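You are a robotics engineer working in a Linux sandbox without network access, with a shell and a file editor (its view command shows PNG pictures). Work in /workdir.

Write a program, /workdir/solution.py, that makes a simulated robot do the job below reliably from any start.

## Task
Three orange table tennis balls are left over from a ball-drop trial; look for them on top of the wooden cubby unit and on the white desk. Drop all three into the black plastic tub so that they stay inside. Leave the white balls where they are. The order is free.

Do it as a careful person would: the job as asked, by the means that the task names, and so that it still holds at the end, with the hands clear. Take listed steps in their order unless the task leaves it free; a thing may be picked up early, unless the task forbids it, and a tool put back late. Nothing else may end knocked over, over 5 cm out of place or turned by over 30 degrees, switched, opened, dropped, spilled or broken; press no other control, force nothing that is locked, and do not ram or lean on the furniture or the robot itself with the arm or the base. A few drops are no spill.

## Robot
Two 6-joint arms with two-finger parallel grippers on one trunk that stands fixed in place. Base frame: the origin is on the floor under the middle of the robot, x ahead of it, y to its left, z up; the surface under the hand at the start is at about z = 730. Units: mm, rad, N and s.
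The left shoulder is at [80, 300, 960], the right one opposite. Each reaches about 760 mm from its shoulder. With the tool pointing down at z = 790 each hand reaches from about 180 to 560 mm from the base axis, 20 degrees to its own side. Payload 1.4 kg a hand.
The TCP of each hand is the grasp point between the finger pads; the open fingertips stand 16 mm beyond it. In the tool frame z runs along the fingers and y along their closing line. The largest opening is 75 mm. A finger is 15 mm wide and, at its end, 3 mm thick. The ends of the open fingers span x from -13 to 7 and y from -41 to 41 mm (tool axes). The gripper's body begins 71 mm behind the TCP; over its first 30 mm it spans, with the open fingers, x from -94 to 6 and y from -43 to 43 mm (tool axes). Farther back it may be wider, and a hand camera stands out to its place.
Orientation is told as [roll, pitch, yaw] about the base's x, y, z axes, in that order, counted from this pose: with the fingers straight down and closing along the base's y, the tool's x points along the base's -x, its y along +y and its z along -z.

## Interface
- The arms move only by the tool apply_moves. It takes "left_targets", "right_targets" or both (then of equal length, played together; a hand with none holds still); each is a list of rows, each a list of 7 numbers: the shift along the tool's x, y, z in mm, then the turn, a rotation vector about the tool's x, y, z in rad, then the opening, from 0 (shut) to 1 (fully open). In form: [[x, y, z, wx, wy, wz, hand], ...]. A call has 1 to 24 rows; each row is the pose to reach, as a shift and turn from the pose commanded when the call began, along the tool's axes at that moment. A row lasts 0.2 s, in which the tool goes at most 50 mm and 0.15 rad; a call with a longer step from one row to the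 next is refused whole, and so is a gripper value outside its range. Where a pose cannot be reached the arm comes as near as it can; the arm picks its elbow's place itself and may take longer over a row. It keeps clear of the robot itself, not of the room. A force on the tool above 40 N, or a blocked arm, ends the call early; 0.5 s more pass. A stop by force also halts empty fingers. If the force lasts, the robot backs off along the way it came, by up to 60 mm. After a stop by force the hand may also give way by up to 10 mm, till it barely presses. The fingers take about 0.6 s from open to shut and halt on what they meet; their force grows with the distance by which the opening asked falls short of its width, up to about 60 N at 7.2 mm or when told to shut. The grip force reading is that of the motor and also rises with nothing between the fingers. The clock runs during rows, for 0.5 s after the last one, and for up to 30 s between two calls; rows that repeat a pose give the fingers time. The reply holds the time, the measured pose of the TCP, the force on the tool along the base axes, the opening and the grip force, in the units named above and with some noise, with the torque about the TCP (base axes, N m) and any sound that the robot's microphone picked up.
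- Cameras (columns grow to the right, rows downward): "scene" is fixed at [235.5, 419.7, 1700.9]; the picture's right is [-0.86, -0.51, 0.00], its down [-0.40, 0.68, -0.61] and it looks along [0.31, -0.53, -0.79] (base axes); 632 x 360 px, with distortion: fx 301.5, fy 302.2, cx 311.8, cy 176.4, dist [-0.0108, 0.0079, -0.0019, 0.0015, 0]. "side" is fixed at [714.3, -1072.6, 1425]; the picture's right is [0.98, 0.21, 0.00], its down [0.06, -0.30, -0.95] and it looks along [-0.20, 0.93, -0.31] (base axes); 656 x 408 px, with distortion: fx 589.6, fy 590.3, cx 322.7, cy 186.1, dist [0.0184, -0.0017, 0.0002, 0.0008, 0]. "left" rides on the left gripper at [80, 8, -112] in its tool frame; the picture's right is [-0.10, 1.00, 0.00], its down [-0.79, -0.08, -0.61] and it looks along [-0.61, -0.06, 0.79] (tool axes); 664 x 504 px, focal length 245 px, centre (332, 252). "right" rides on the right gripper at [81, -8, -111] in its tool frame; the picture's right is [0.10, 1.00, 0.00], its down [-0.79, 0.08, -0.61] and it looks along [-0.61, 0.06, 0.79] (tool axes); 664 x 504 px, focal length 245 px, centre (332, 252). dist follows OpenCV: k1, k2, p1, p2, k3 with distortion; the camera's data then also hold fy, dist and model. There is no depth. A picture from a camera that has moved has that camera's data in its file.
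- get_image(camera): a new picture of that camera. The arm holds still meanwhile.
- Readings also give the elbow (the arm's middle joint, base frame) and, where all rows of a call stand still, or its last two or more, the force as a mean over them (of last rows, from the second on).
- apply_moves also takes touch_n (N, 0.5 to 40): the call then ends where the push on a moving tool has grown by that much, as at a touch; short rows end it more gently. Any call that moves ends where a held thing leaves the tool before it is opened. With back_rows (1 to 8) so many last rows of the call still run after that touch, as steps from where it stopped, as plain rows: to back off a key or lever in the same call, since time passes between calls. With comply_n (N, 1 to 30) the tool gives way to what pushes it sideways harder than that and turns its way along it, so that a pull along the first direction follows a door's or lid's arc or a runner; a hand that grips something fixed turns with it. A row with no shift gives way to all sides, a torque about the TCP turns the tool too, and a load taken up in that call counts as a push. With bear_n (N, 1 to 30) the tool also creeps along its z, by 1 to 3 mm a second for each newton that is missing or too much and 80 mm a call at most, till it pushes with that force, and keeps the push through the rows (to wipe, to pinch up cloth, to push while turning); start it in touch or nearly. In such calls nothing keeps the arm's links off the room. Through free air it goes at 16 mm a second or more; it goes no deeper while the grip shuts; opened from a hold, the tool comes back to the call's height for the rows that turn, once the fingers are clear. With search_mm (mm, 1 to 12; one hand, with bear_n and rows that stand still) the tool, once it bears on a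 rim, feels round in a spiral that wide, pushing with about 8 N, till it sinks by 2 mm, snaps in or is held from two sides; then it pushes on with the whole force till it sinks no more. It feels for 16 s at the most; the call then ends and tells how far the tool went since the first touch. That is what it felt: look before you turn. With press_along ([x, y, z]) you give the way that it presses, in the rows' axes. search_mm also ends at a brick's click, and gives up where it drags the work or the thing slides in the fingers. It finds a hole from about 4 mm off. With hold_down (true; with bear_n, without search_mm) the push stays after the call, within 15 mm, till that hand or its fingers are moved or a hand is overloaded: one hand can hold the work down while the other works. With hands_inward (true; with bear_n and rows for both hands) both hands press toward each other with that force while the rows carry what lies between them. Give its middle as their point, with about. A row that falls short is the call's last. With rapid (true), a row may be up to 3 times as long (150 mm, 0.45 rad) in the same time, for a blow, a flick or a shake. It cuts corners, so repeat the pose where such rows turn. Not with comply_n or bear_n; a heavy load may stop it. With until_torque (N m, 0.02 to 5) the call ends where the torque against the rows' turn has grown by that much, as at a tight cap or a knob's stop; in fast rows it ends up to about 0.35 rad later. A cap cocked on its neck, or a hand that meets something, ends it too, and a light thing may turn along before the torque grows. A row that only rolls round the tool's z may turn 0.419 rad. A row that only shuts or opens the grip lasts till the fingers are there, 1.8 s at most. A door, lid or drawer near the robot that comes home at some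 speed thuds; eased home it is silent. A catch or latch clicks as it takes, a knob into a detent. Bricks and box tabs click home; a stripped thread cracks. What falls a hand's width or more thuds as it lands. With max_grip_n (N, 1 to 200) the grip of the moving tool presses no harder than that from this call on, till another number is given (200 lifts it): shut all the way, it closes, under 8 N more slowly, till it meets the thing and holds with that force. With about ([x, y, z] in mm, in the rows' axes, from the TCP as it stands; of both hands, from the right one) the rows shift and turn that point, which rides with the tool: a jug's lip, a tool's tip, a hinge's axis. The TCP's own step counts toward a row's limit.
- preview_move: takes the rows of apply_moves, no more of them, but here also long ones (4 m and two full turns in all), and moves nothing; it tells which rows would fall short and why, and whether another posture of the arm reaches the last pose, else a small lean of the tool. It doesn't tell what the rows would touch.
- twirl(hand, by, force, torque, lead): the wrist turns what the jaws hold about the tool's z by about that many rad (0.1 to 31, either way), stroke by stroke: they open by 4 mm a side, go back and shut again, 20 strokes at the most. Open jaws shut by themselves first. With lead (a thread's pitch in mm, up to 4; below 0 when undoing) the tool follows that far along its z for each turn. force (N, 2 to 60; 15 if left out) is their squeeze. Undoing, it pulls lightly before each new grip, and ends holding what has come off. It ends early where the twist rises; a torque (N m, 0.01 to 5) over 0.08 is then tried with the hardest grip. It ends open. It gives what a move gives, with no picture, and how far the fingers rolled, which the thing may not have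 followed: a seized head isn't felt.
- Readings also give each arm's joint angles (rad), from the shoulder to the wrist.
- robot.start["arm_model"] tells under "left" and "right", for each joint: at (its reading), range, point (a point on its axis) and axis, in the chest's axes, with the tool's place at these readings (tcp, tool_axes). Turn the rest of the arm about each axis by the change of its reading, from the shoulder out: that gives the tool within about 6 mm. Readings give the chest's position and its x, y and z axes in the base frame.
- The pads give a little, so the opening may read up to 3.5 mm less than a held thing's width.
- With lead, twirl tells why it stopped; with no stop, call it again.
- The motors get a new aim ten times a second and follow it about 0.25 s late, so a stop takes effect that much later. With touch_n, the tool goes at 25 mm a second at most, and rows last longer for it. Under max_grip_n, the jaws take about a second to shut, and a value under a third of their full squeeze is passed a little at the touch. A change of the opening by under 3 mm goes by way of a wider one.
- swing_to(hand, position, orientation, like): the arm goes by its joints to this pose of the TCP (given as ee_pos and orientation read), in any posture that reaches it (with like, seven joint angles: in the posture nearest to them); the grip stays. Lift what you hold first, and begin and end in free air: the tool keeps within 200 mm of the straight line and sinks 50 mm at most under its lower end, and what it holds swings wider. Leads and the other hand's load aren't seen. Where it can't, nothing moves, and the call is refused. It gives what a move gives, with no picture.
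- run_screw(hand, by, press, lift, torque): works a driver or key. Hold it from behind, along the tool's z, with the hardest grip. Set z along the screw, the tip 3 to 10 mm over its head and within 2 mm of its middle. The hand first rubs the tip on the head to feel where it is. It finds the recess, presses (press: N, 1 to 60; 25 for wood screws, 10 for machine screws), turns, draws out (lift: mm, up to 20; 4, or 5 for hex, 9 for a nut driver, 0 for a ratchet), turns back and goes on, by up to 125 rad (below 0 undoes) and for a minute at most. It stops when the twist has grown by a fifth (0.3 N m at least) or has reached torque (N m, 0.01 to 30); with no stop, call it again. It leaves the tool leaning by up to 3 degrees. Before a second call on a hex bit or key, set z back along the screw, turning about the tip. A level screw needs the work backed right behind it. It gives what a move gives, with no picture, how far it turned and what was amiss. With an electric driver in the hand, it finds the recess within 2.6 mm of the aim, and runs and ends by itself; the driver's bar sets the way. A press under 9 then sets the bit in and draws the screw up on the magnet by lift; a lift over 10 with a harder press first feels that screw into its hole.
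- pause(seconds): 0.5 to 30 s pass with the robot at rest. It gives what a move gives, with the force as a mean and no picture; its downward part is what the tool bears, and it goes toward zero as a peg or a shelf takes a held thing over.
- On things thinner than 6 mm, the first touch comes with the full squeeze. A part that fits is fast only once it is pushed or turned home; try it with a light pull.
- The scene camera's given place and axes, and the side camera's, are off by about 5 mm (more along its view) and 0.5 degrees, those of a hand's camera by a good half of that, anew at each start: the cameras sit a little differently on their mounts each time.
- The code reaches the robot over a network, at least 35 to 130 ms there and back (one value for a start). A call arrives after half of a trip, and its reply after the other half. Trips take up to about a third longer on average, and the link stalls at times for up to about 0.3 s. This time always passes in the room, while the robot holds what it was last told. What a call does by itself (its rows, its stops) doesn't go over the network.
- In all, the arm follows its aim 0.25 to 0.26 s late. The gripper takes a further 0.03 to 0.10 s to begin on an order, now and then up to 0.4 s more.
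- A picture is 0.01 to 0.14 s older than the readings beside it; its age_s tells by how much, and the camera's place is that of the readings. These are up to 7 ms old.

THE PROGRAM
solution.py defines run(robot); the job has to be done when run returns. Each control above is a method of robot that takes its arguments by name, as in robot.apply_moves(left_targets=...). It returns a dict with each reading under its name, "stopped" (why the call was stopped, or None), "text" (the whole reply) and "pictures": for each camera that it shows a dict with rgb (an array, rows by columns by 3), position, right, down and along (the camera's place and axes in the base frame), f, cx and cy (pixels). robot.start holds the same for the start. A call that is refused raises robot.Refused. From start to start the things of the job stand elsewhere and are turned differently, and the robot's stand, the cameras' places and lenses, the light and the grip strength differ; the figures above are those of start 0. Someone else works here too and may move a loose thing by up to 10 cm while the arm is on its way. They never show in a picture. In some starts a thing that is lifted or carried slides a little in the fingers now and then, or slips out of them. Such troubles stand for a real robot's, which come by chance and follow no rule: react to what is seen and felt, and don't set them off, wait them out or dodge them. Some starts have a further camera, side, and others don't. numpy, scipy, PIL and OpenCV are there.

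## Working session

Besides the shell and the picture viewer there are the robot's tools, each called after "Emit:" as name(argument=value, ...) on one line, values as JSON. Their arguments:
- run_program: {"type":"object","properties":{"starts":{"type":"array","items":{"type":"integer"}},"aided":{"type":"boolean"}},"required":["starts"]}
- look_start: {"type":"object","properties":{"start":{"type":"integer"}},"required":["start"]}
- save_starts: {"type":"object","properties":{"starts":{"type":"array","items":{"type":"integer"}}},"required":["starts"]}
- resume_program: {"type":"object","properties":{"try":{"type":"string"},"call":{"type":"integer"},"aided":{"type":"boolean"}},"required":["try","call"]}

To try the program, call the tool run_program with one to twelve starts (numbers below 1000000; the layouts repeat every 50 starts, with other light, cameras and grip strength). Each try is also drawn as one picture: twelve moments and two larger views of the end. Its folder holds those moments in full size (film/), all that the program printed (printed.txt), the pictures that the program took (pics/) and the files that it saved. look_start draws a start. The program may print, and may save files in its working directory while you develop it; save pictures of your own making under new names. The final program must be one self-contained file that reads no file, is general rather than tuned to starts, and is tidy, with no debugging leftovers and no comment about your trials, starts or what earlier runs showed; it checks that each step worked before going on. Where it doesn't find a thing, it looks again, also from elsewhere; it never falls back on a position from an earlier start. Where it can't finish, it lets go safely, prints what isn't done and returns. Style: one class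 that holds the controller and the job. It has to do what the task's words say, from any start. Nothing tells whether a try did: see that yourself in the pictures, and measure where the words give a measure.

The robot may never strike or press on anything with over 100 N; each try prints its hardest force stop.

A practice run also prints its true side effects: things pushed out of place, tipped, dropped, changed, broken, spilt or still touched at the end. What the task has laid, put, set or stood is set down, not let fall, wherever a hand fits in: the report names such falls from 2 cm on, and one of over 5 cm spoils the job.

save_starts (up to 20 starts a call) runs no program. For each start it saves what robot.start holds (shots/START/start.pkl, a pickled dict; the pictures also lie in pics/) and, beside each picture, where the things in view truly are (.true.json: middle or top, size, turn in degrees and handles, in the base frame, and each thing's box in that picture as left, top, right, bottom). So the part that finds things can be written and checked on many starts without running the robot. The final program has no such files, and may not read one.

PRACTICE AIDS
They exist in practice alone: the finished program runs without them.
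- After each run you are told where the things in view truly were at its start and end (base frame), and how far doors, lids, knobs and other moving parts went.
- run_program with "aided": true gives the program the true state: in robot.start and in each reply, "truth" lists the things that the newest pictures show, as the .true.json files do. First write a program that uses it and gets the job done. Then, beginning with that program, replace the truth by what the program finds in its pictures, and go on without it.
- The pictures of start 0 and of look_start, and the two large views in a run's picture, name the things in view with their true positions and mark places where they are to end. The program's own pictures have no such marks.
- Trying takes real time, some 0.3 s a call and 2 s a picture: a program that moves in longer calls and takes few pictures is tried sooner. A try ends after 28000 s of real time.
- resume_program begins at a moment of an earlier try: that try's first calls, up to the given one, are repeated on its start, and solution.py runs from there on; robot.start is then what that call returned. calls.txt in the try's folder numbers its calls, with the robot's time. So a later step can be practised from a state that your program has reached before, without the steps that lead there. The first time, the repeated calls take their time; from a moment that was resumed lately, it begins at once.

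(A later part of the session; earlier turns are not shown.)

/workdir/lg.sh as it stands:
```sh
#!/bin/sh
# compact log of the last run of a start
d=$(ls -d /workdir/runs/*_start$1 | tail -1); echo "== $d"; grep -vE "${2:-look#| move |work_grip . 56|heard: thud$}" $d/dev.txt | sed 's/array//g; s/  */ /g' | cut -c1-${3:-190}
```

```bash
cd /workdir; ./lg.sh 0; ./lg.sh 17
```

```text
== /workdir/runs/008_start0
 10.6 survey balls [([ 617., 121., 1054.]), ([ 667., 12., 1053.]), ([471., -42., 757.])] tub [ 639.5 -127.9 1028.5] 0 0.54 twist [([-0.1, 0.7, -2.3]), ([ 0.1, 4.4, -0.2])]
 10.6 best_grasp right [471.2 -42. 757. ] q[ 35 48 -56 48 9 9] off[-3. 0. 0.] back[-0.6 -0.3 0.7] cost0.06
 25.1 sight_ball True shift[ 2.4 -4.8 -8.1] intool[-5.5 7.3 63.9] truth-model[ 2.8 -6. -7. ]
 25.1 get_ready q[ 35 50 -55 47 9 10] spare199 off[-3. 0. 0.] cost0.06 risk0.02 mount[-1.5 1.5 -3.8]
 27.3 sight_ball True shift[ 2. -4.9 -7.6] intool[ 0.2 1.5 46.6] truth-model[ 2.8 -6. -7. ]
 29.1 sight_ball True shift[ 1.8 -4.3 -7.7] intool[-4.8 -1.1 27.1] truth-model[ 2.8 -6. -7. ]
 30.9 sight_ball True shift[ 1.5 -4.1 -7.8] intool[-1.2 -0.5 3.4] truth-model[ 2.8 -6. -7. ]
 34.4 trim [ 0.1 -0.1 3.2]
 36.3 trim [ 0.9 -0.2 -0.1]
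 36.3 sight_ball True shift[-0. -4.5 -7.2] intool[-2.8 -0.4 1.5] truth-model[ 2.8 -6. -7. ]
 39.7 work_grip r 0 -> w39.0 f14.4
 42.0 check_hold held [0.1 0.3 0. ]
 50.6 check_hold held [ 0.1 -0.2 2. ]
 50.6 sight_tub True shift[ 0. 0. -6.]
 55.4 trim [ 3.9 -0.3 -3.6]
 69.9 count_in_tub = 1
 69.9 best_grasp right [ 617.3 120.5 1053.8] q[38 44 -6 86 5 1] off[-3. 0. 0.] back[-0.7 -0.4 0.6] cost0.28
 79.1 !! SETBACK in sight_ball: a ball is not where it was
 92.0 send left hand out of reach, approached as far as the arm can: row 4 (row 4: joint 4 at its end (1 is at the shoulder); short by 14.0 mm and 0.017 rad)
 92.0 !! SETBACK in move: the left hand did not get where it was sent
 103.4 survey balls [([ 616., 120., 1052.]), ([ 667., 12., 1054.])] tub [ 638.2 -126.7 1028.5] 0 0.54 twist [([-0.3, 0.8, -2.2]), ([ 0.2, 4.4, -0.3])]
 103.4 best_grasp right [ 667. 12. 1054.2] q[ 19 38 3 78 -38 -7] off[-3. 0. 0.] back[-0.1 -0.2 1. ] cost0.40
 114.3 !! SETBACK in sight_ball: a ball is not where it was
 129.9 survey balls [([ 618., 120., 1053.]), ([ 667., 13., 1053.])] tub [ 639.8 -127.3 1028.5] 0 0.54 twist [([-0.3, 0.7, -2.2]), ([ 0.1, 4.3, -0.2])]
 129.9 best_grasp left [ 618.5 120.3 1052.7] q[-18 64 1 63 0 2] off[-2. 0. 4.] back[-0.6 0.2 0.8] cost0.19
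 140.4 sight_ball True shift[-7.4 10.2 5.2] intool[25.8 -8.1 82.2] truth-model[ 0.5 -7.3 -6.7]
 140.4 get_ready q[-19 62 1 63 -1 2] spare69 off[-2. 0. 4.] cost0.19 risk0.07 mount[ 0. -0.8 3. ]
 143.6 sight_ball True shift[-2.6 9.5 3.6] intool[19.4 -1.2 42.4] truth-model[ 0.5 -7.3 -6.7]
 146.1 sight_ball True shift[-1.7 8.8 3.8] intool[ 9.6 0.4 27. ] truth-model[ 0.5 -7.3 -6.7]
 148.9 sight_ball True shift[-3.5 9.5 3.4] intool[-4.5 0.3 8.3] truth-model[ 0.5 -7.3 -6.7]
 151.0 trim [-0. 0.8 3.4]
 155.8 trim [-1.1 0.4 1.8]
 155.8 sight_ball True shift[-2.8 10. 3.4] intool[-2.8 -0.2 5.3] truth-model[ 0.5 -7.3 -6.7]
 159.2 work_grip l 0 -> w38.9 f14.4
 161.6 check_hold held [-2.7 -0.4 4.6]
 166.7 check_hold held [-2.1 -0.2 3.3]
 166.7 sight_tub True shift[-4.3 10. 3.4]
 170.4 trim [1.2 0.9 2.3]
 184.9 count_in_tub = 2
 184.9 best_grasp left [ 667.4 12.5 1053.3] q[-31 37 13 68 -24 -8] off[-2. 0. 4.] back[-0.7 0.1 0.7] cost0.41
 192.1 sight_ball True shift[-0.1 8.8 3.2] intool[26. -8.5 69.1] truth-model[-0.4 -7.5 -7.3]
 192.1 get_ready q[-31 40 10 69 -24 -8] spare16 off[-2. 0. 4.] cost0.41 risk0.09 mount[0. 0. 2.2]
 194.1 sight_ball True shift[-1.3 9. 3.2] intool[14. -0.4 49.1] truth-model[-0.4 -7.5 -7.3]
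 196.1 sight_ball True shift[-1.6 6.8 3.1] intool[12. 0.9 26. ] truth-model[-0.4 -7.5 -7.3]
 200.9 trim [-0.9 -0.3 2.4]
 202.8 trim [-1.1 0.1 -0.4]
 205.6 work_grip l 0 -> w38.7 f14.8
 207.9 check_hold held [-4.6 -0.6 1.8]
 212.2 check_hold held [-4.3 -0.1 1.2]
 212.2 sight_tub True shift[-0.1 8.3 1.6]
 215.5 trim [-1.7 0.4 1.3]
 229.8 count_in_tub = 3
== /workdir/runs/008_start17
 10.2 survey balls [([ 701., 67., 1048.]), ([ 608., -2., 1048.]), ([ 437., -137., 750.])] tub [ 642.7 -131.9 1024. ] 0 0.38 twist [([-0.6, 0.4, 0.3]), ([-1.3, 2.1, -0.8])]
 10.2 best_grasp right [ 436.9 -137. 749.9] q[ 24 53 -45 22 3 6] off[-2. 0. 4.] back[-0.3 -0.1 0.9] cost0.15
 25.1 sight_ball True shift[ 3.3 -1.3 -3.5] intool[ 5.9 2.9 72.3] truth-model[-4.9 -3. 0.1]
 25.1 get_ready q[ 25 54 -45 22 4 6] spare177 off[-2. 0. 4.] cost0.15 risk0.07 mount[ 3. 0.8 -2.2]
 27.0 sight_ball True shift[ 4.1 -3.6 -3.1] intool[-0.5 1.4 52.5] truth-model[-4.9 -3. 0.1]
 28.9 sight_ball True shift[ 4.4 -3.3 -3.2] intool[-5.6 -0.4 29.1] truth-model[-4.9 -3. 0.1]
 30.8 sight_ball True shift[ 4. -2.9 -2.9] intool[ 3.7 -1.9 9.4] truth-model[-4.9 -3. 0.1]
 33.3 trim [-1. 0.1 6.3]
 35.3 trim [ 0.1 -0.7 -1. ]
 35.3 sight_ball True shift[ 3.1 -4.5 -1.6] intool[-2.8 0.6 4.6] truth-model[-4.9 -3. 0.1]
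 38.8 work_grip r 0 -> w38.9 f14.1
 41.3 check_hold held [-1.5 0.2 3.6]
 49.2 check_hold held [-1. 0.3 4.1]
 49.2 sight_tub True shift[ 3. -4.5 -3. ]
 53.1 trim [-0.3 -2.3 -0.2]
 67.6 count_in_tub = 1
 67.6 best_grasp right [ 608. -1.6 1048.1] q[29 53 8 61 -2 -2] off[-2. 0. 4.] back[-0.5 -0.4 0.8] cost0.16
 75.6 sight_ball True shift[ 3.6 -8.4 -6.4] intool[ 6. 8.3 65.4] truth-model[-5. -2.4 -2.1]
 75.6 get_ready q[29 55 5 64 -3 -2] spare46 off[-2. 0. 4.] cost0.16 risk0.05 mount[ 2.2 1.5 -0.8]
 77.7 sight_ball True shift[ 6.8 -6.6 -7.5] intool[18.2 -1. 44.3] truth-model[-5. -2.4 -2.1]
 79.6 sight_ball True shift[ 7.2 -6.2 -7.9] intool[11. -0.5 27.7] truth-model[-5. -2.4 -2.1]
 81.5 sight_ball True shift[ 7.4 -6.3 -8.1] intool[-2.7 -0.6 4.5] truth-model[-5. -2.4 -2.1]
 81.5 trim [-0.7 -0.6 0.5]
 81.5 sight_ball True shift[ 7.4 -6.3 -8.1] intool[-2.7 -0.6 4.5] truth-model[-5. -2.4 -2.1]
 85.3 work_grip r 0 -> w38.9 f13.5
 87.6 check_hold held [-1.2 0.2 3.4]
 91.1 check_hold held [-1. 0.2 2.6]
 91.1 sight_tub True shift[ 5.9 -3.3 -6.6]
 95.0 trim [-1.2 1.3 -0.6]
 109.0 count_in_tub = 2
 109.0 best_grasp left [ 701.1 67.4 1048. ] q[-21 36 18 64 4 32] off[ 3. 0. 10.] back[-0.6 -0. 0.8] cost1.68
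 116.1 sight_ball True shift[ 3.2 -0.9 -0.9] intool[47.3 -0.9 61. ] truth-model[-4.1 -1.4 -2. ]
 116.1 get_ready q[-21 38 17 64 4 31] spare8 off[ 3. 0. 10.] cost1.68 risk0.79 mount[-6.8 0. 4.5]
 118.1 sight_ball True shift[ 2.4 -0.5 -3.7] intool[22.8 2.3 48.5] truth-model[-4.1 -1.4 -2. ]
 119.9 sight_ball True shift[ 3.1 -1. -2. ] intool[28.4 -8. 33.9] truth-model[-4.1 -1.4 -2. ]
 122.0 sight_ball True shift[ 3.6 -0.6 -2.3] intool[ 1. 2.8 10. ] truth-model[-4.1 -1.4 -2. ]
 125.4 trim [ 0. -1. -3.1]
 125.4 sight_ball True shift[ 2.4 0.1 -2.3] intool[ 2.4 -0.8 8.3] truth-model[-4.1 -1.4 -2. ]
 128.1 work_grip l 0 -> w38.6 f15.0
 130.4 check_hold held [3.4 0.5 7.6]
 134.6 check_hold held [3.9 0.3 7.1]
 134.6 sight_tub True shift[ 6.9 -1.4 -5.3]
 138.1 trim [-1.5 2.6 2.3]
 152.3 count_in_tub = 3
```

```bash
cd /workdir && cat src/1_head.py src/2_kin.py src/3_cam.py
```

```text
"""Drop the three orange table tennis balls into the black tub.

The cameras give a model of the place: balls, cubby unit, tub and what else
stands on the desk. Every grasp, carry and release is planned against that
model, and each grasp is aimed with the hand's own camera.
Units are mm and rad; places are in the robot's base frame.
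"""

import heapq
import itertools
from types import SimpleNamespace

import cv2
import numpy as np
from scipy import ndimage
from scipy.spatial.transform import Rotation

HANDS = ("left", "right")
SIDE = {"left": 1.0, "right": -1.0}
UP = np.array([0.0, 0.0, 1.0])

# The things of the job.
BALL_COUNT = 3
BALL_RADIUS = 20.0
DESK_Z = 730.0
TUB_RIM = np.array([102.0, 68.0])  # half length and half width
TUB_MOUTH = np.array([93.5, 59.5])
TUB_DEPTH = 136.0
TUB_CORNER = 16.0
TUB_WALL = 12.0

# The arm. A posture is [yaw, slope of the upper arm, slope of the forearm,
# tilt of the wrist from straight down, its sideways swing, roll of the tool].
TOOL_DOWN = np.diag([-1.0, 1.0, -1.0])
WRIST_LINK = 74.0
WRIST_TO_TCP = np.array([43.2, 0.0, 166.5])
LEAST_BEND = 0.15  # of the elbow, when the arm is stretched
WRIST_FOLD = 1.72  # between forearm and hand
STAND = (np.array([-140.0, -420.0, 0.0]), np.array([140.0, 420.0, 865.0]))
FULL_OPENING = 75.0
GRIP_FORCE = 15.0
# A finger's outline as the hand's camera sees it, with y counted from its pad.
FINGER_OUTLINE = np.array([[6.5, 10, -20], [6.5, 6, -8], [6.5, 3.8, 4], [6.5, 2.6, 13], [6.5, -0.4, 13.2],
                           [-6.8, 0, 13], [-12.2, 0, 6], [-20.4, 0, -4], [-27.4, 0, -16]])
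# The lost motion of each joint when it turns back, as a change of posture; one row a joint.
JOINT_PLAY = np.radians([[0.2, 0, 0, 0, 0, 0], [0, 0.6, 0.6, 0.6, 0, 0], [0, 0, 0.3, 0.3, 0, 0]])

# Ways to hold a ball: its place in the tool's axes, the opening, and what it costs.
GRIPS = (((-3, 0, 0), 66.0, 0.0), ((-2, 0, 4), 62.0, 0.05), ((1, 0, 7), 54.0, 0.2), ((3, 0, 10), 50.0, 0.5))
STANDOFF = 70.0
RELEASE_OPENING = 56.0
MOST_COST = 4.0
MOST_STEPS = 30

# Lookouts: distance from the arm's foot, degrees toward the middle, height, degrees of tilt.
DRAWN_BACK = (225, 0, 960, 10)
LOOKOUTS = (((200, 30, 1060, 15), (310, 25, 1230, 50)),
            ((200, -5, 1080, 15), (310, 0, 1250, 45)),
            ((220, 45, 1100, 25), (330, 35, 1200, 50)))

# The grid in which things standing on the desk are mapped.
GRID_START = np.array([160.0, -620.0, DESK_Z + 5])
GRID_SHAPE = (66, 125, 30)
GRID_STEP = 10.0
CLUTTER_HEIGHT = 190.0


def unit(v):
    return v / np.linalg.norm(v, axis=-1, keepdims=True)


def turn(axis, angle):
    """Rotation matrices about "x", "y" or "z", for angles of any shape."""
    angle = np.asarray(angle, float)
    flat = Rotation.from_euler(axis, angle.reshape(-1, 1)).as_matrix()
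    return flat.reshape(angle.shape + (3, 3))


def grid(*axes):
    """All combinations of the given values, one to a row."""
    return np.stack(np.meshgrid(*axes, indexing="ij"), -1).reshape(-1, len(axes))


def box_distance(excess):
    """Signed distance to a box, from how far a point lies beyond each pair of faces."""
    outside = np.linalg.norm(np.maximum(excess, 0), axis=-1)
    return outside + np.minimum(excess.max(-1), 0)


class Setback(Exception):
    """A step did not work out; the place has to be looked at again."""


class BallDrop:
    """The controller of both arms, and the job."""

    def __init__(self, robot):
        self.robot = robot
        self.reading = robot.start
        self.fixed_cameras = [c for c in robot.start["pictures"] if c not in HANDS]

        chest = np.array(robot.start["chest position"], float)
        self.hub = {}
        for hand in HANDS:
            joints = np.array(robot.start["arm_model"][hand]["point"], float) + chest
            self.hub[hand] = np.append(joints[0, :2], joints[1, 2])
        self.shoulder_offset = np.linalg.norm((joints[1] - joints[0])[:2])
        self.upper_arm = np.linalg.norm(joints[3] - joints[1])
        self.forearm = np.linalg.norm(joints[4] - joints[3])

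        # How each hand truly lies against its readings: a turn in the tool's
        # axes and a shift. The hand cameras tell both.
        self.twist = {hand: np.eye(3) for hand in HANDS}
        self.shift = {hand: np.zeros(3) for hand in HANDS}
        self.mount_choices = grid(*[np.arange(-9, 9.1, 0.75)] * 3)
        self.mount_votes = {hand: -0.002 * (self.mount_choices ** 2).sum(1) for hand in HANDS}
        self.sliding = {hand: np.zeros(3) for hand in HANDS}  # the way the big joints last turned
        self.opening = {hand: FULL_OPENING for hand in HANDS}
        self.held = {hand: None for hand in HANDS}  # a held ball's place in the tool's axes

        self.room_axes = None
        self.desk_views = []
        self.balls = []
        self.cubby = None
        self.tub = None
        self.clutter = None
        self.last_grasp = None
        self.failures = []
        self.dropped = 0
        self.counted = 0

    # ---------------------------------------------------------------- kinematics

    def linkage(self, hand, posture):
        """Joint places and tool pose that the motors have at these postures."""
        yaw, upper, fore, tilt, swing, roll = np.moveaxis(np.asarray(posture, float), -1, 0)
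        plane = turn("z", yaw)
        shoulder = self.hub[hand] + self.shoulder_offset * plane[..., 0]
        elbow = shoulder + self.upper_arm * (plane @ turn("y", -upper))[..., 0]
        pivot = elbow + self.forearm * (plane @ turn("y", -fore))[..., 0]
        link = plane @ turn("y", -tilt) @ TOOL_DOWN
        wrist = pivot + WRIST_LINK * link[..., 2]
        axes = link @ turn("x", swing) @ turn("z", roll)
        return SimpleNamespace(shoulder=shoulder, elbow=elbow, pivot=pivot, axes=axes,
                               motor=wrist - 62 * link[..., 0], tcp=wrist + axes @ WRIST_TO_TCP)

    def pose_at(self, hand, posture):
        """The true place and axes of the tool at these postures."""
        arm = self.linkage(hand, posture)
        return arm.tcp + self.shift[hand], arm.axes @ self.twist[hand]

    def solve(self, hand, tcp, axes):
        """Postures for true tool poses, and the reach to spare (below 0: not possible)."""
        axes = axes @ self.twist[hand].T
        wrist = tcp - self.shift[hand] - axes @ WRIST_TO_TCP - self.hub[hand]
        yaw = np.arctan2(wrist[..., 1], wrist[..., 0])
        plane = turn("z", yaw)
        tilt = np.arctan2((axes[..., 2] * plane[..., 0]).sum(-1), -axes[..., 2, 2])
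        rest = np.swapaxes(plane @ turn("y", -tilt) @ TOOL_DOWN, -1, -2) @ axes
        swing = np.arctan2(-rest[..., 1, 2], rest[..., 2, 2])
        roll = np.arctan2(-rest[..., 0, 1], rest[..., 0, 0])

        out = np.linalg.norm(wrist[..., :2], axis=-1) - self.shoulder_offset - WRIST_LINK * np.sin(tilt)
        rise = wrist[..., 2] + WRIST_LINK * np.cos(tilt)
        span = np.hypot(out, rise)
        a, b = self.upper_arm, self.forearm
        bend = np.arccos(np.clip((span ** 2 - a * a - b * b) / (2 * a * b), -1, np.cos(LEAST_BEND)))
        upper = np.arctan2(rise, out) + np.arctan2(b * np.sin(bend), a + b * np.cos(bend))
        posture = np.stack([yaw, upper, upper - bend, tilt, swing, roll], -1)
        spare = np.sqrt(a * a + b * b + 2 * a * b * np.cos(LEAST_BEND)) - span
        return posture, np.where(self.within_limits(posture), spare, -100.0)

    @staticmethod
    def within_limits(posture):
        yaw, upper, fore, tilt, swing, roll = np.moveaxis(posture, -1, 0)
        bend, fold = upper - fore, fore - tilt + np.pi / 2
        return ((bend > LEAST_BEND - 1e-6) & (bend < 2.4) & (np.abs(yaw) < 1.4) & (upper < 2.2)
                & (fold < WRIST_FOLD) & (fold > -1.2) & (np.abs(swing) < 1.3) & (np.abs(roll) < 1.88))

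    @staticmethod
    def attitude(heading, tilt, roll=0.0):
        """Tool axes with the fingers tilted from straight down toward a heading."""
        return turn("z", heading) @ turn("y", -np.asarray(tilt)) @ TOOL_DOWN @ turn("z", roll)

    def polar(self, hand, distance, yaw, height, tilt, roll=0.0):
        """The posture with the tool at this distance and height, in line with the arm."""
        place = self.hub[hand] + distance * turn("z", yaw)[:, 0]
        return self.solve(hand, np.append(place[:2], height), self.attitude(yaw, tilt, roll))[0]

    def pose_read(self, hand):
        axes = Rotation.from_euler("xyz", self.reading[hand + "_orientation"]).as_matrix() @ TOOL_DOWN
        return np.array(self.reading[hand + "_ee_pos"], float), axes

    def pose_now(self, hand):
        tcp, axes = self.pose_read(hand)
        return tcp + self.shift[hand], axes @ self.twist[hand]

    def posture_now(self, hand):
        return self.solve(hand, *self.pose_now(hand))[0]

    @staticmethod
    def camera_mount(hand):
        """The hand camera's place, and its right, down and along as rows, in tool axes."""
        side = SIDE[hand]
        return (np.array([80, 8 * side, -112]),
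                unit(np.array([[-0.1 * side, 1, 0], [-0.79, -0.08 * side, -0.61], [-0.61, -0.06 * side, 0.79]])))

    def hand_shape(self, hand, opening):
        """Spheres that outline the hand in tool axes: x, y, z, radius, doubt about the place."""
        rows = []
        for side in (-1, 1):
            for z, thick, front in ((15, 3, -8), (-5, 9, -22), (-30, 17, -45), (-52, 25, -92), (-70, 25, -92)):
                for x in np.linspace(6.5, front, 2 + abs(front) // 30):
                    rows.append((x, side * (opening / 2 + thick), z, 0, 2.5 if z > -10 else 4))
        rows += [(x, y, -86, 20, 5) for x in (-14, -44, -74) for y in (-23, 23)]
        rows += [(-43, 0, z, 31, 8) for z in (-110, -140, -170, -200)]
        lens, camera_axes = self.camera_mount(hand)
        rows += [(*corner, 0, 5) for corner in lens + grid([-10, 10], [-10, 10], [-22, -2]) @ camera_axes]
        rows += [(x, 8 * SIDE[hand], -122, 5, 5) for x in (10, 30, 50, 70)]
        return np.array(rows, float)

    def body(self, hand, posture, opening, held=None):
        """Spheres that outline hand, arm and a held ball: centres, radii, doubts."""
        arm = self.linkage(hand, posture)
        shape = self.hand_shape(hand, opening)
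        if held is not None:
            shape = np.vstack([shape, [*held, BALL_RADIUS, 5]])
        axes = np.swapaxes(arm.axes @ self.twist[hand], -1, -2)
        links = [arm.motor] + [arm.pivot + k * (arm.elbow - arm.pivot) for k in np.linspace(0, 1, 6)]
        links += [arm.elbow + k * (arm.shoulder - arm.elbow) for k in (0.2, 0.4, 0.6)]
        centres = np.concatenate([arm.tcp[..., None, :] + shape[:, :3] @ axes, np.stack(links, -2)], -2)
        return (centres + self.shift[hand], np.append(shape[:, 3], [44.0] * len(links)),
                np.append(shape[:, 4], [8.0] * len(links)))

    # ------------------------------------------------------------------- cameras

    def look(self, camera):
        return self.make_view(camera, self.robot.get_image(camera=camera)["pictures"][camera])

    def make_view(self, camera, picture):
        """A picture with its true camera pose, the robot's outline and the balls in it."""
        rgb = np.ascontiguousarray(picture["rgb"], np.uint8)
        u, _, vt = np.linalg.svd(np.array([picture[k] for k in ("right", "down", "along")], float))
        view = SimpleNamespace(
            camera=camera, rgb=rgb, lab=self.colours_of(rgb),
            origin=np.array(picture["position"], float), axes=u @ vt,
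            focal=np.array([picture["f"], picture.get("fy", picture["f"])], float),
            centre=np.array([picture["cx"], picture["cy"]], float) - 0.5,
            distortion=np.array(picture.get("dist", np.zeros(5)), float))
        if camera in HANDS:
            tcp, axes = self.pose_read(camera)
            self.seat_camera(view, tcp, axes)
            self.swivel(view, axes @ self.twist[camera] @ axes.T, tcp)
            view.origin += self.shift[camera]
        view.robot = self.robot_outline(view)
        if camera in HANDS and self.room_axes is not None:
            self.level(view)
        view.sightings, view.in_hand = [], None
        for ray, distance in self.spot_balls(view):
            place = view.origin + distance * ray
            holders = [hand for hand in HANDS if self.held[hand] is not None
                       and np.linalg.norm(place - self.pose_now(hand)[0]) < (30 if hand == camera else 0.2 * distance)]
            if not holders:
                view.sightings.append((ray, distance))
            elif camera in holders:
                view.in_hand = place
        return view

    @staticmethod
    def colours_of(rgb):
        """Lab colours, with the redness given back to orange that is overexposed."""
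        lab = cv2.cvtColor(rgb.astype(np.float32) / 255, cv2.COLOR_RGB2Lab)
        overexposed = np.clip((rgb[..., 0] - 232.0) / 15, 0, 1)
        lab[..., 1] += overexposed * np.maximum(0.95 * (lab[..., 2] - 15) - lab[..., 1], 0)
        return lab

    @staticmethod
    def swivel(view, rotation, about):
        view.origin = about + rotation @ (view.origin - about)
        view.axes = view.axes @ rotation.T

    @staticmethod
    def distort(view, flat):
        k1, k2, p1, p2, k3 = view.distortion
        x, y = flat[..., 0], flat[..., 1]
        r2 = np.minimum(x * x + y * y, 4)
        gain = 1 + r2 * (k1 + r2 * (k2 + r2 * k3))
        return np.stack([x * gain + 2 * p1 * x * y + p2 * (r2 + 2 * x * x),
                         y * gain + 2 * p2 * x * y + p1 * (r2 + 2 * y * y)], -1)

    def project(self, view, points):
        local = (points - view.origin) @ view.axes.T
        flat = np.clip(local[..., :2] / np.maximum(local[..., 2:], 1e-6), -5, 5)
        return self.distort(view, flat) * view.focal + view.centre

    def rays(self, view, pixels):
        flat = wanted = (pixels - view.centre) / view.focal
        for _ in range(4):
            flat = flat + wanted - self.distort(view, flat)
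        return unit(np.concatenate([flat, np.ones_like(flat[..., :1])], -1) @ view.axes)

    @staticmethod
    def sample(image, pixels):
        """Image values at these pixels; NaN outside the picture."""
        where = [pixels[..., 1], pixels[..., 0]]
        layers = [ndimage.map_coordinates(layer, where, order=1, cval=np.nan)
                  for layer in np.moveaxis(np.atleast_3d(image), -1, 0)]
        return np.stack(layers, -1) if image.ndim == 3 else layers[0]

    def seat_camera(self, view, tcp, axes):
        """Shift a hand's view till the fingers are seen where they are, judging by all its pictures."""
        hand = view.camera
        if self.held[hand] is None:
            brightness = np.log(cv2.cvtColor(view.rgb, cv2.COLOR_RGB2GRAY).astype(np.float32) + 10)
            where = np.linspace(0, len(FINGER_OUTLINE) - 1, 33)
            outline = np.stack([np.interp(where, range(len(FINGER_OUTLINE)), c) for c in FINGER_OUTLINE.T], 1)
            outline[:, 1] += self.reading[hand + "_width"] / 2
            for side in (-1, 1):
                pixels = self.project(view, tcp + (outline * [1, side, 1] - self.mount_choices[:, None]) @ axes.T)
                outward = 1.2 * side * unit(np.gradient(pixels, axis=1)[..., ::-1] * [-1, 1])
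                step = self.sample(brightness, pixels + outward) - self.sample(brightness, pixels - outward)
                self.mount_votes[hand] += np.nan_to_num(np.clip(step, -0.1, 0.8)).mean(1)
        view.origin += axes @ self.mount_choices[self.mount_votes[hand].argmax()]

    def robot_outline(self, view):
        """The pixels that the arms may cover."""
        mask = np.zeros(view.rgb.shape[:2], np.uint8)
        for hand in HANDS:
            centres, radii, _ = self.body(hand, self.posture_now(hand), self.reading[hand + "_width"])
            depths = (centres - view.origin) @ view.axes[2]
            radii = np.maximum(radii, 8) + (4 if hand == view.camera else 12)
            for pixel, radius, depth in zip(self.project(view, centres), radii, depths):
                if depth > radius + 20:
                    cv2.circle(mask, tuple(map(int, pixel)), int(radius * view.focal[0] / depth), 1, -1)
        return mask > 0

    def straight_edges(self, view):
        """For each straight edge: the normal of its plane of sight, its middle ray, its length."""
        found = cv2.createLineSegmentDetector().detect(cv2.cvtColor(view.rgb, cv2.COLOR_RGB2GRAY))[0]
        ends = np.zeros((0, 2, 2)) if found is None else found.reshape(-1, 2, 2)
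        length = np.linalg.norm(ends[:, 0] - ends[:, 1], axis=1)
        keep = (length > 15) & (self.sample(view.robot.astype(np.float32), ends.mean(1)) < 0.5)
        rays = self.rays(view, ends[keep])
        return unit(np.cross(rays[:, 0], rays[:, 1])), unit(rays.sum(1)), length[keep]

    @staticmethod
    def edge_misfit(normals, middles, directions):
        """The angle by which each edge misses each of three directions."""
        return normals @ directions.T / np.sqrt(np.maximum(1 - (middles @ directions.T) ** 2, 0.02))

    def edge_agreement(self, edges, directions, tolerance):
        misfit = np.abs(self.edge_misfit(edges[0], edges[1], directions)).min(1)
        return (edges[2] * np.exp(-0.5 * (misfit / tolerance) ** 2)).sum()

    def find_room_axes(self, views):
        """The directions in which the edges of walls and furniture run."""
        edges = [np.concatenate(part) for part in zip(*map(self.straight_edges, views))]
        choices = np.swapaxes(turn("z", np.radians(np.arange(-45, 45, 0.25))), 1, 2)
        self.room_axes = max(choices, key=lambda axes: self.edge_agreement(edges, axes, 0.015))

    def level(self, view):
        """Turn a hand's view till the room's edges run true, and learn the hand's twist from it."""
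        hand, edges = view.camera, self.straight_edges(view)
        normals, middles, length = edges
        if length.sum() < 800:
            return
        rotation, doubt = np.eye(3), 0.005
        if np.allclose(self.twist[hand], np.eye(3)):
            guesses = grid(*[np.radians(np.arange(-9, 9.1, 1.5))] * 3)
            choices = Rotation.from_rotvec(guesses).as_matrix()
            scores = [self.edge_agreement(edges, self.room_axes @ c, 0.022) for c in choices]
            rotation, doubt = choices[np.argmax(scores * np.exp(-(guesses ** 2).sum(1) / 0.2))], 0.1
        for tolerance in (0.02, 0.015, 0.01, 0.008, 0.006, 0.005, 0.005):
            directions = self.room_axes @ rotation
            misfits = self.edge_misfit(normals, middles, directions)
            nearest = np.abs(misfits).argmin(1)
            misfit, along = misfits[np.arange(len(nearest)), nearest], directions[nearest]
            slope = np.cross(normals, along) / np.sqrt(np.maximum(1 - (middles * along).sum(1) ** 2, 0.02))[:, None]
            spread = tolerance + 0.3 / length
            weight = np.exp(-0.5 * (misfit / (1.5 * spread)) ** 2) / spread ** 2
            step = np.linalg.solve(slope.T @ (slope * weight[:, None]) + np.eye(3) / doubt ** 2,
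                                   slope.T @ (weight * misfit) + Rotation.from_matrix(rotation).as_rotvec() / doubt ** 2)
            rotation = Rotation.from_rotvec(-step).as_matrix() @ rotation
        tcp, axes = self.pose_now(hand)
        self.swivel(view, rotation, tcp)
        self.twist[hand] = self.twist[hand] @ axes.T @ rotation @ axes

    # --------------------------------------------------------------------- balls

    def ring_colours(self, view, ray, radii):
        """Colours on circles round a ray: one row a direction, one column a radius."""
        across = unit(np.cross(ray, view.axes[1]))
        angle = np.linspace(0, 2 * np.pi, 72, endpoint=False)
        circle, plane = np.stack([np.cos(angle), np.sin(angle)], 1), np.stack([across, np.cross(ray, across)])
        points = view.origin + ray + radii[:, None] * (circle @ plane)[:, None]
        return self.sample(view.lab, self.project(view, points)), circle, plane

    def fit_outline(self, view, ray, size):
        """Fit a ball's outline: its ray, its size as a tangent, and the share of it that is seen."""
        pixel = 1 / view.focal[0]
        for span in (0.45, 0.25):
            step = max(0.35 * pixel, size / 80)
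            half = int(max(span * size, 2.5 * pixel) / step) + 1
            offsets = np.arange(-half - 2, half + 3) * step
            colours, circle, plane = self.ring_colours(view, ray, size + offsets)
            change, offsets = np.nan_to_num(colours[:, 4:] - colours[:, :-4]), offsets[2:-2]
            change[..., 1] = np.minimum(change[..., 1], 0)
            edge = np.linalg.norm(change * [0.6, 1.4, 0.5], axis=-1)
            edge /= edge.max(1, keepdims=True) + 3

            model = np.c_[circle, np.ones(len(circle))]
            guesses = grid(*[np.linspace(-0.7, 0.7, 15) * half] * 3)
            columns = np.rint(guesses @ model.T).astype(int) + 3 * half
            votes = np.pad(edge, ((0, 0), (2 * half, 2 * half)))[np.arange(len(circle)), columns]
            fit = guesses[votes.sum(1).argmax()] * step
            for band in (1.5, 1, 1):
                width = band * max(0.8 * pixel, 0.03 * size)
                weight = edge ** 3 * np.exp(-0.5 * ((offsets - (model @ fit)[:, None]) / width) ** 2)
                total = weight.sum(1) + 1e-9
                trust = np.sqrt(np.minimum(total / np.median(total), 1))
                fit = np.linalg.lstsq(model * trust[:, None], trust * (weight @ offsets) / total, rcond=None)[0]
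            ray, size = unit(ray + fit[:2] @ plane), max(size + fit[2], pixel)
        return ray, size + 0.25 * pixel, np.mean(total / ((edge ** 3).sum(1) + 1e-9))

    def is_orange_ball(self, view, ray, size):
        colours = self.ring_colours(view, ray, size * np.array([0.3, 0.55, 0.75, 1.3, 1.45]))[0]
        colours = colours[~np.isnan(colours).any((1, 2))]
        if len(colours) < 30:
            return False
        _, red, yellow = np.median(colours[:, :3], (0, 1))
        stands_out = colours[:, 1:3, 1].mean(1) - colours[:, 3:, 1].mean(1) > 0.12 * red
        filled = colours[:, :3, 1] > 0.6 * red
        return red > 22 and 0.85 < yellow / red < 2 and stands_out.mean() > 0.67 and filled.mean() > 0.8

    @staticmethod
    def round_parts(patch):
        """Outlines of what may be balls in a patch: all of it, or two or three that overlap."""
        area = cv2.contourArea(patch)
        roundness = area / (np.pi * cv2.minEnclosingCircle(patch)[1] ** 2)
        parts = [patch[:, 0]] if 16 < area < 20000 and roundness > 0.42 else []
        if 150 < area < 20000 and 0.3 < roundness < 0.75:
            corner = patch.min((0, 1)) - 1
            mask = np.zeros((patch.max((0, 1)) - corner + 2)[::-1], np.uint8)
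            depth = cv2.distanceTransform(cv2.fillPoly(mask, [patch - corner], 1), cv2.DIST_L2, 5)
            while len(parts) < 4 and np.pi * depth.max() ** 2 > 0.2 * area:
                _, radius, _, middle = cv2.minMaxLoc(depth)
                parts.append(corner + middle + radius * turn("z", np.arange(0, 6.2, 0.4))[:, :2, 0])
                cv2.circle(depth, middle, int(radius), 0, -1)
        return parts

    def spot_balls(self, view):
        """The orange balls in a view, each as its ray and its distance by apparent size."""
        red = cv2.GaussianBlur(view.lab[..., 1], (0, 0), 1.0)
        red[view.lab[..., 2] < 0.6 * red] = 0
        fits, tried, found = [], [], []
        for level in range(17, 62, 3):
            patches = cv2.findContours((red > level).astype(np.uint8), cv2.RETR_EXTERNAL, cv2.CHAIN_APPROX_NONE)[0]
            for outline in (part for patch in patches for part in self.round_parts(patch)):
                rim = self.rays(view, outline)
                ray = unit(rim.mean(0))
                size = np.percentile(np.linalg.norm(rim - ray, axis=1), 70) + 0.5 / view.focal[0]
                if all(np.linalg.norm(ray - r) > 0.3 * s or abs(size / s - 1) > 0.2 for r, s in tried):
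                    tried.append((ray, size))
                    fits.append(self.fit_outline(view, ray, size))
        for ray, size, _ in sorted(fits, key=lambda fit: -fit[2] - 0.6 * np.log(fit[1])):
            if (all(np.linalg.norm(ray - r) > 0.9 * max(s, size) for r, s in found)
                    and self.is_orange_ball(view, ray, size)):
                found.append((ray, size))
        return [(ray, BALL_RADIUS * np.hypot(1, size) / size) for ray, size in found]

    def locate_balls(self, views):
        """Join the sightings of several views into balls: place, weight matrix, who saw it."""
        balls = []
        for view in views:
            for ray, distance in view.sightings:
                place = view.origin + distance * ray
                if not (140 < place[0] < 1150 and abs(place[1]) < 800 and DESK_Z - 90 < place[2] < 1300):
                    continue
                along = np.outer(ray, ray)
                spread = (np.eye(3) - along) * (4 + 0.006 * distance) ** 2 + along * (4 + 0.07 * distance) ** 2
                balls.append(SimpleNamespace(place=place, weight=np.linalg.inv(spread), seen=[(view, ray)]))

        def gap(pair):
            one, other = (balls[i] for i in pair)
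            if any(a is b for a, _ in one.seen for b, _ in other.seen):
                return np.inf
            between = one.place - other.place
            return between @ np.linalg.solve(np.linalg.inv(one.weight) + np.linalg.inv(other.weight), between)

        while len(balls) > 1:
            pair = min(itertools.combinations(range(len(balls)), 2), key=gap)
            if gap(pair) > 16:
                break
            other, one = balls.pop(pair[1]), balls[pair[0]]
            weight = one.weight + other.weight
            one.place = np.linalg.solve(weight, one.weight @ one.place + other.weight @ other.place)
            one.weight, one.seen = weight, one.seen + other.seen
        return sorted(balls, key=lambda ball: -len(ball.seen))

    @staticmethod
    def align(views, balls):
        """Shift each view so that it sees these balls where they are taken to be."""
        for view in views:
            misses = [np.cross(ray, np.cross(ball.place - view.origin, ray))
                      for ball in balls for other, ray in ball.seen if other is view]
            if misses:
                view.origin = view.origin + np.mean(misses, 0)
```

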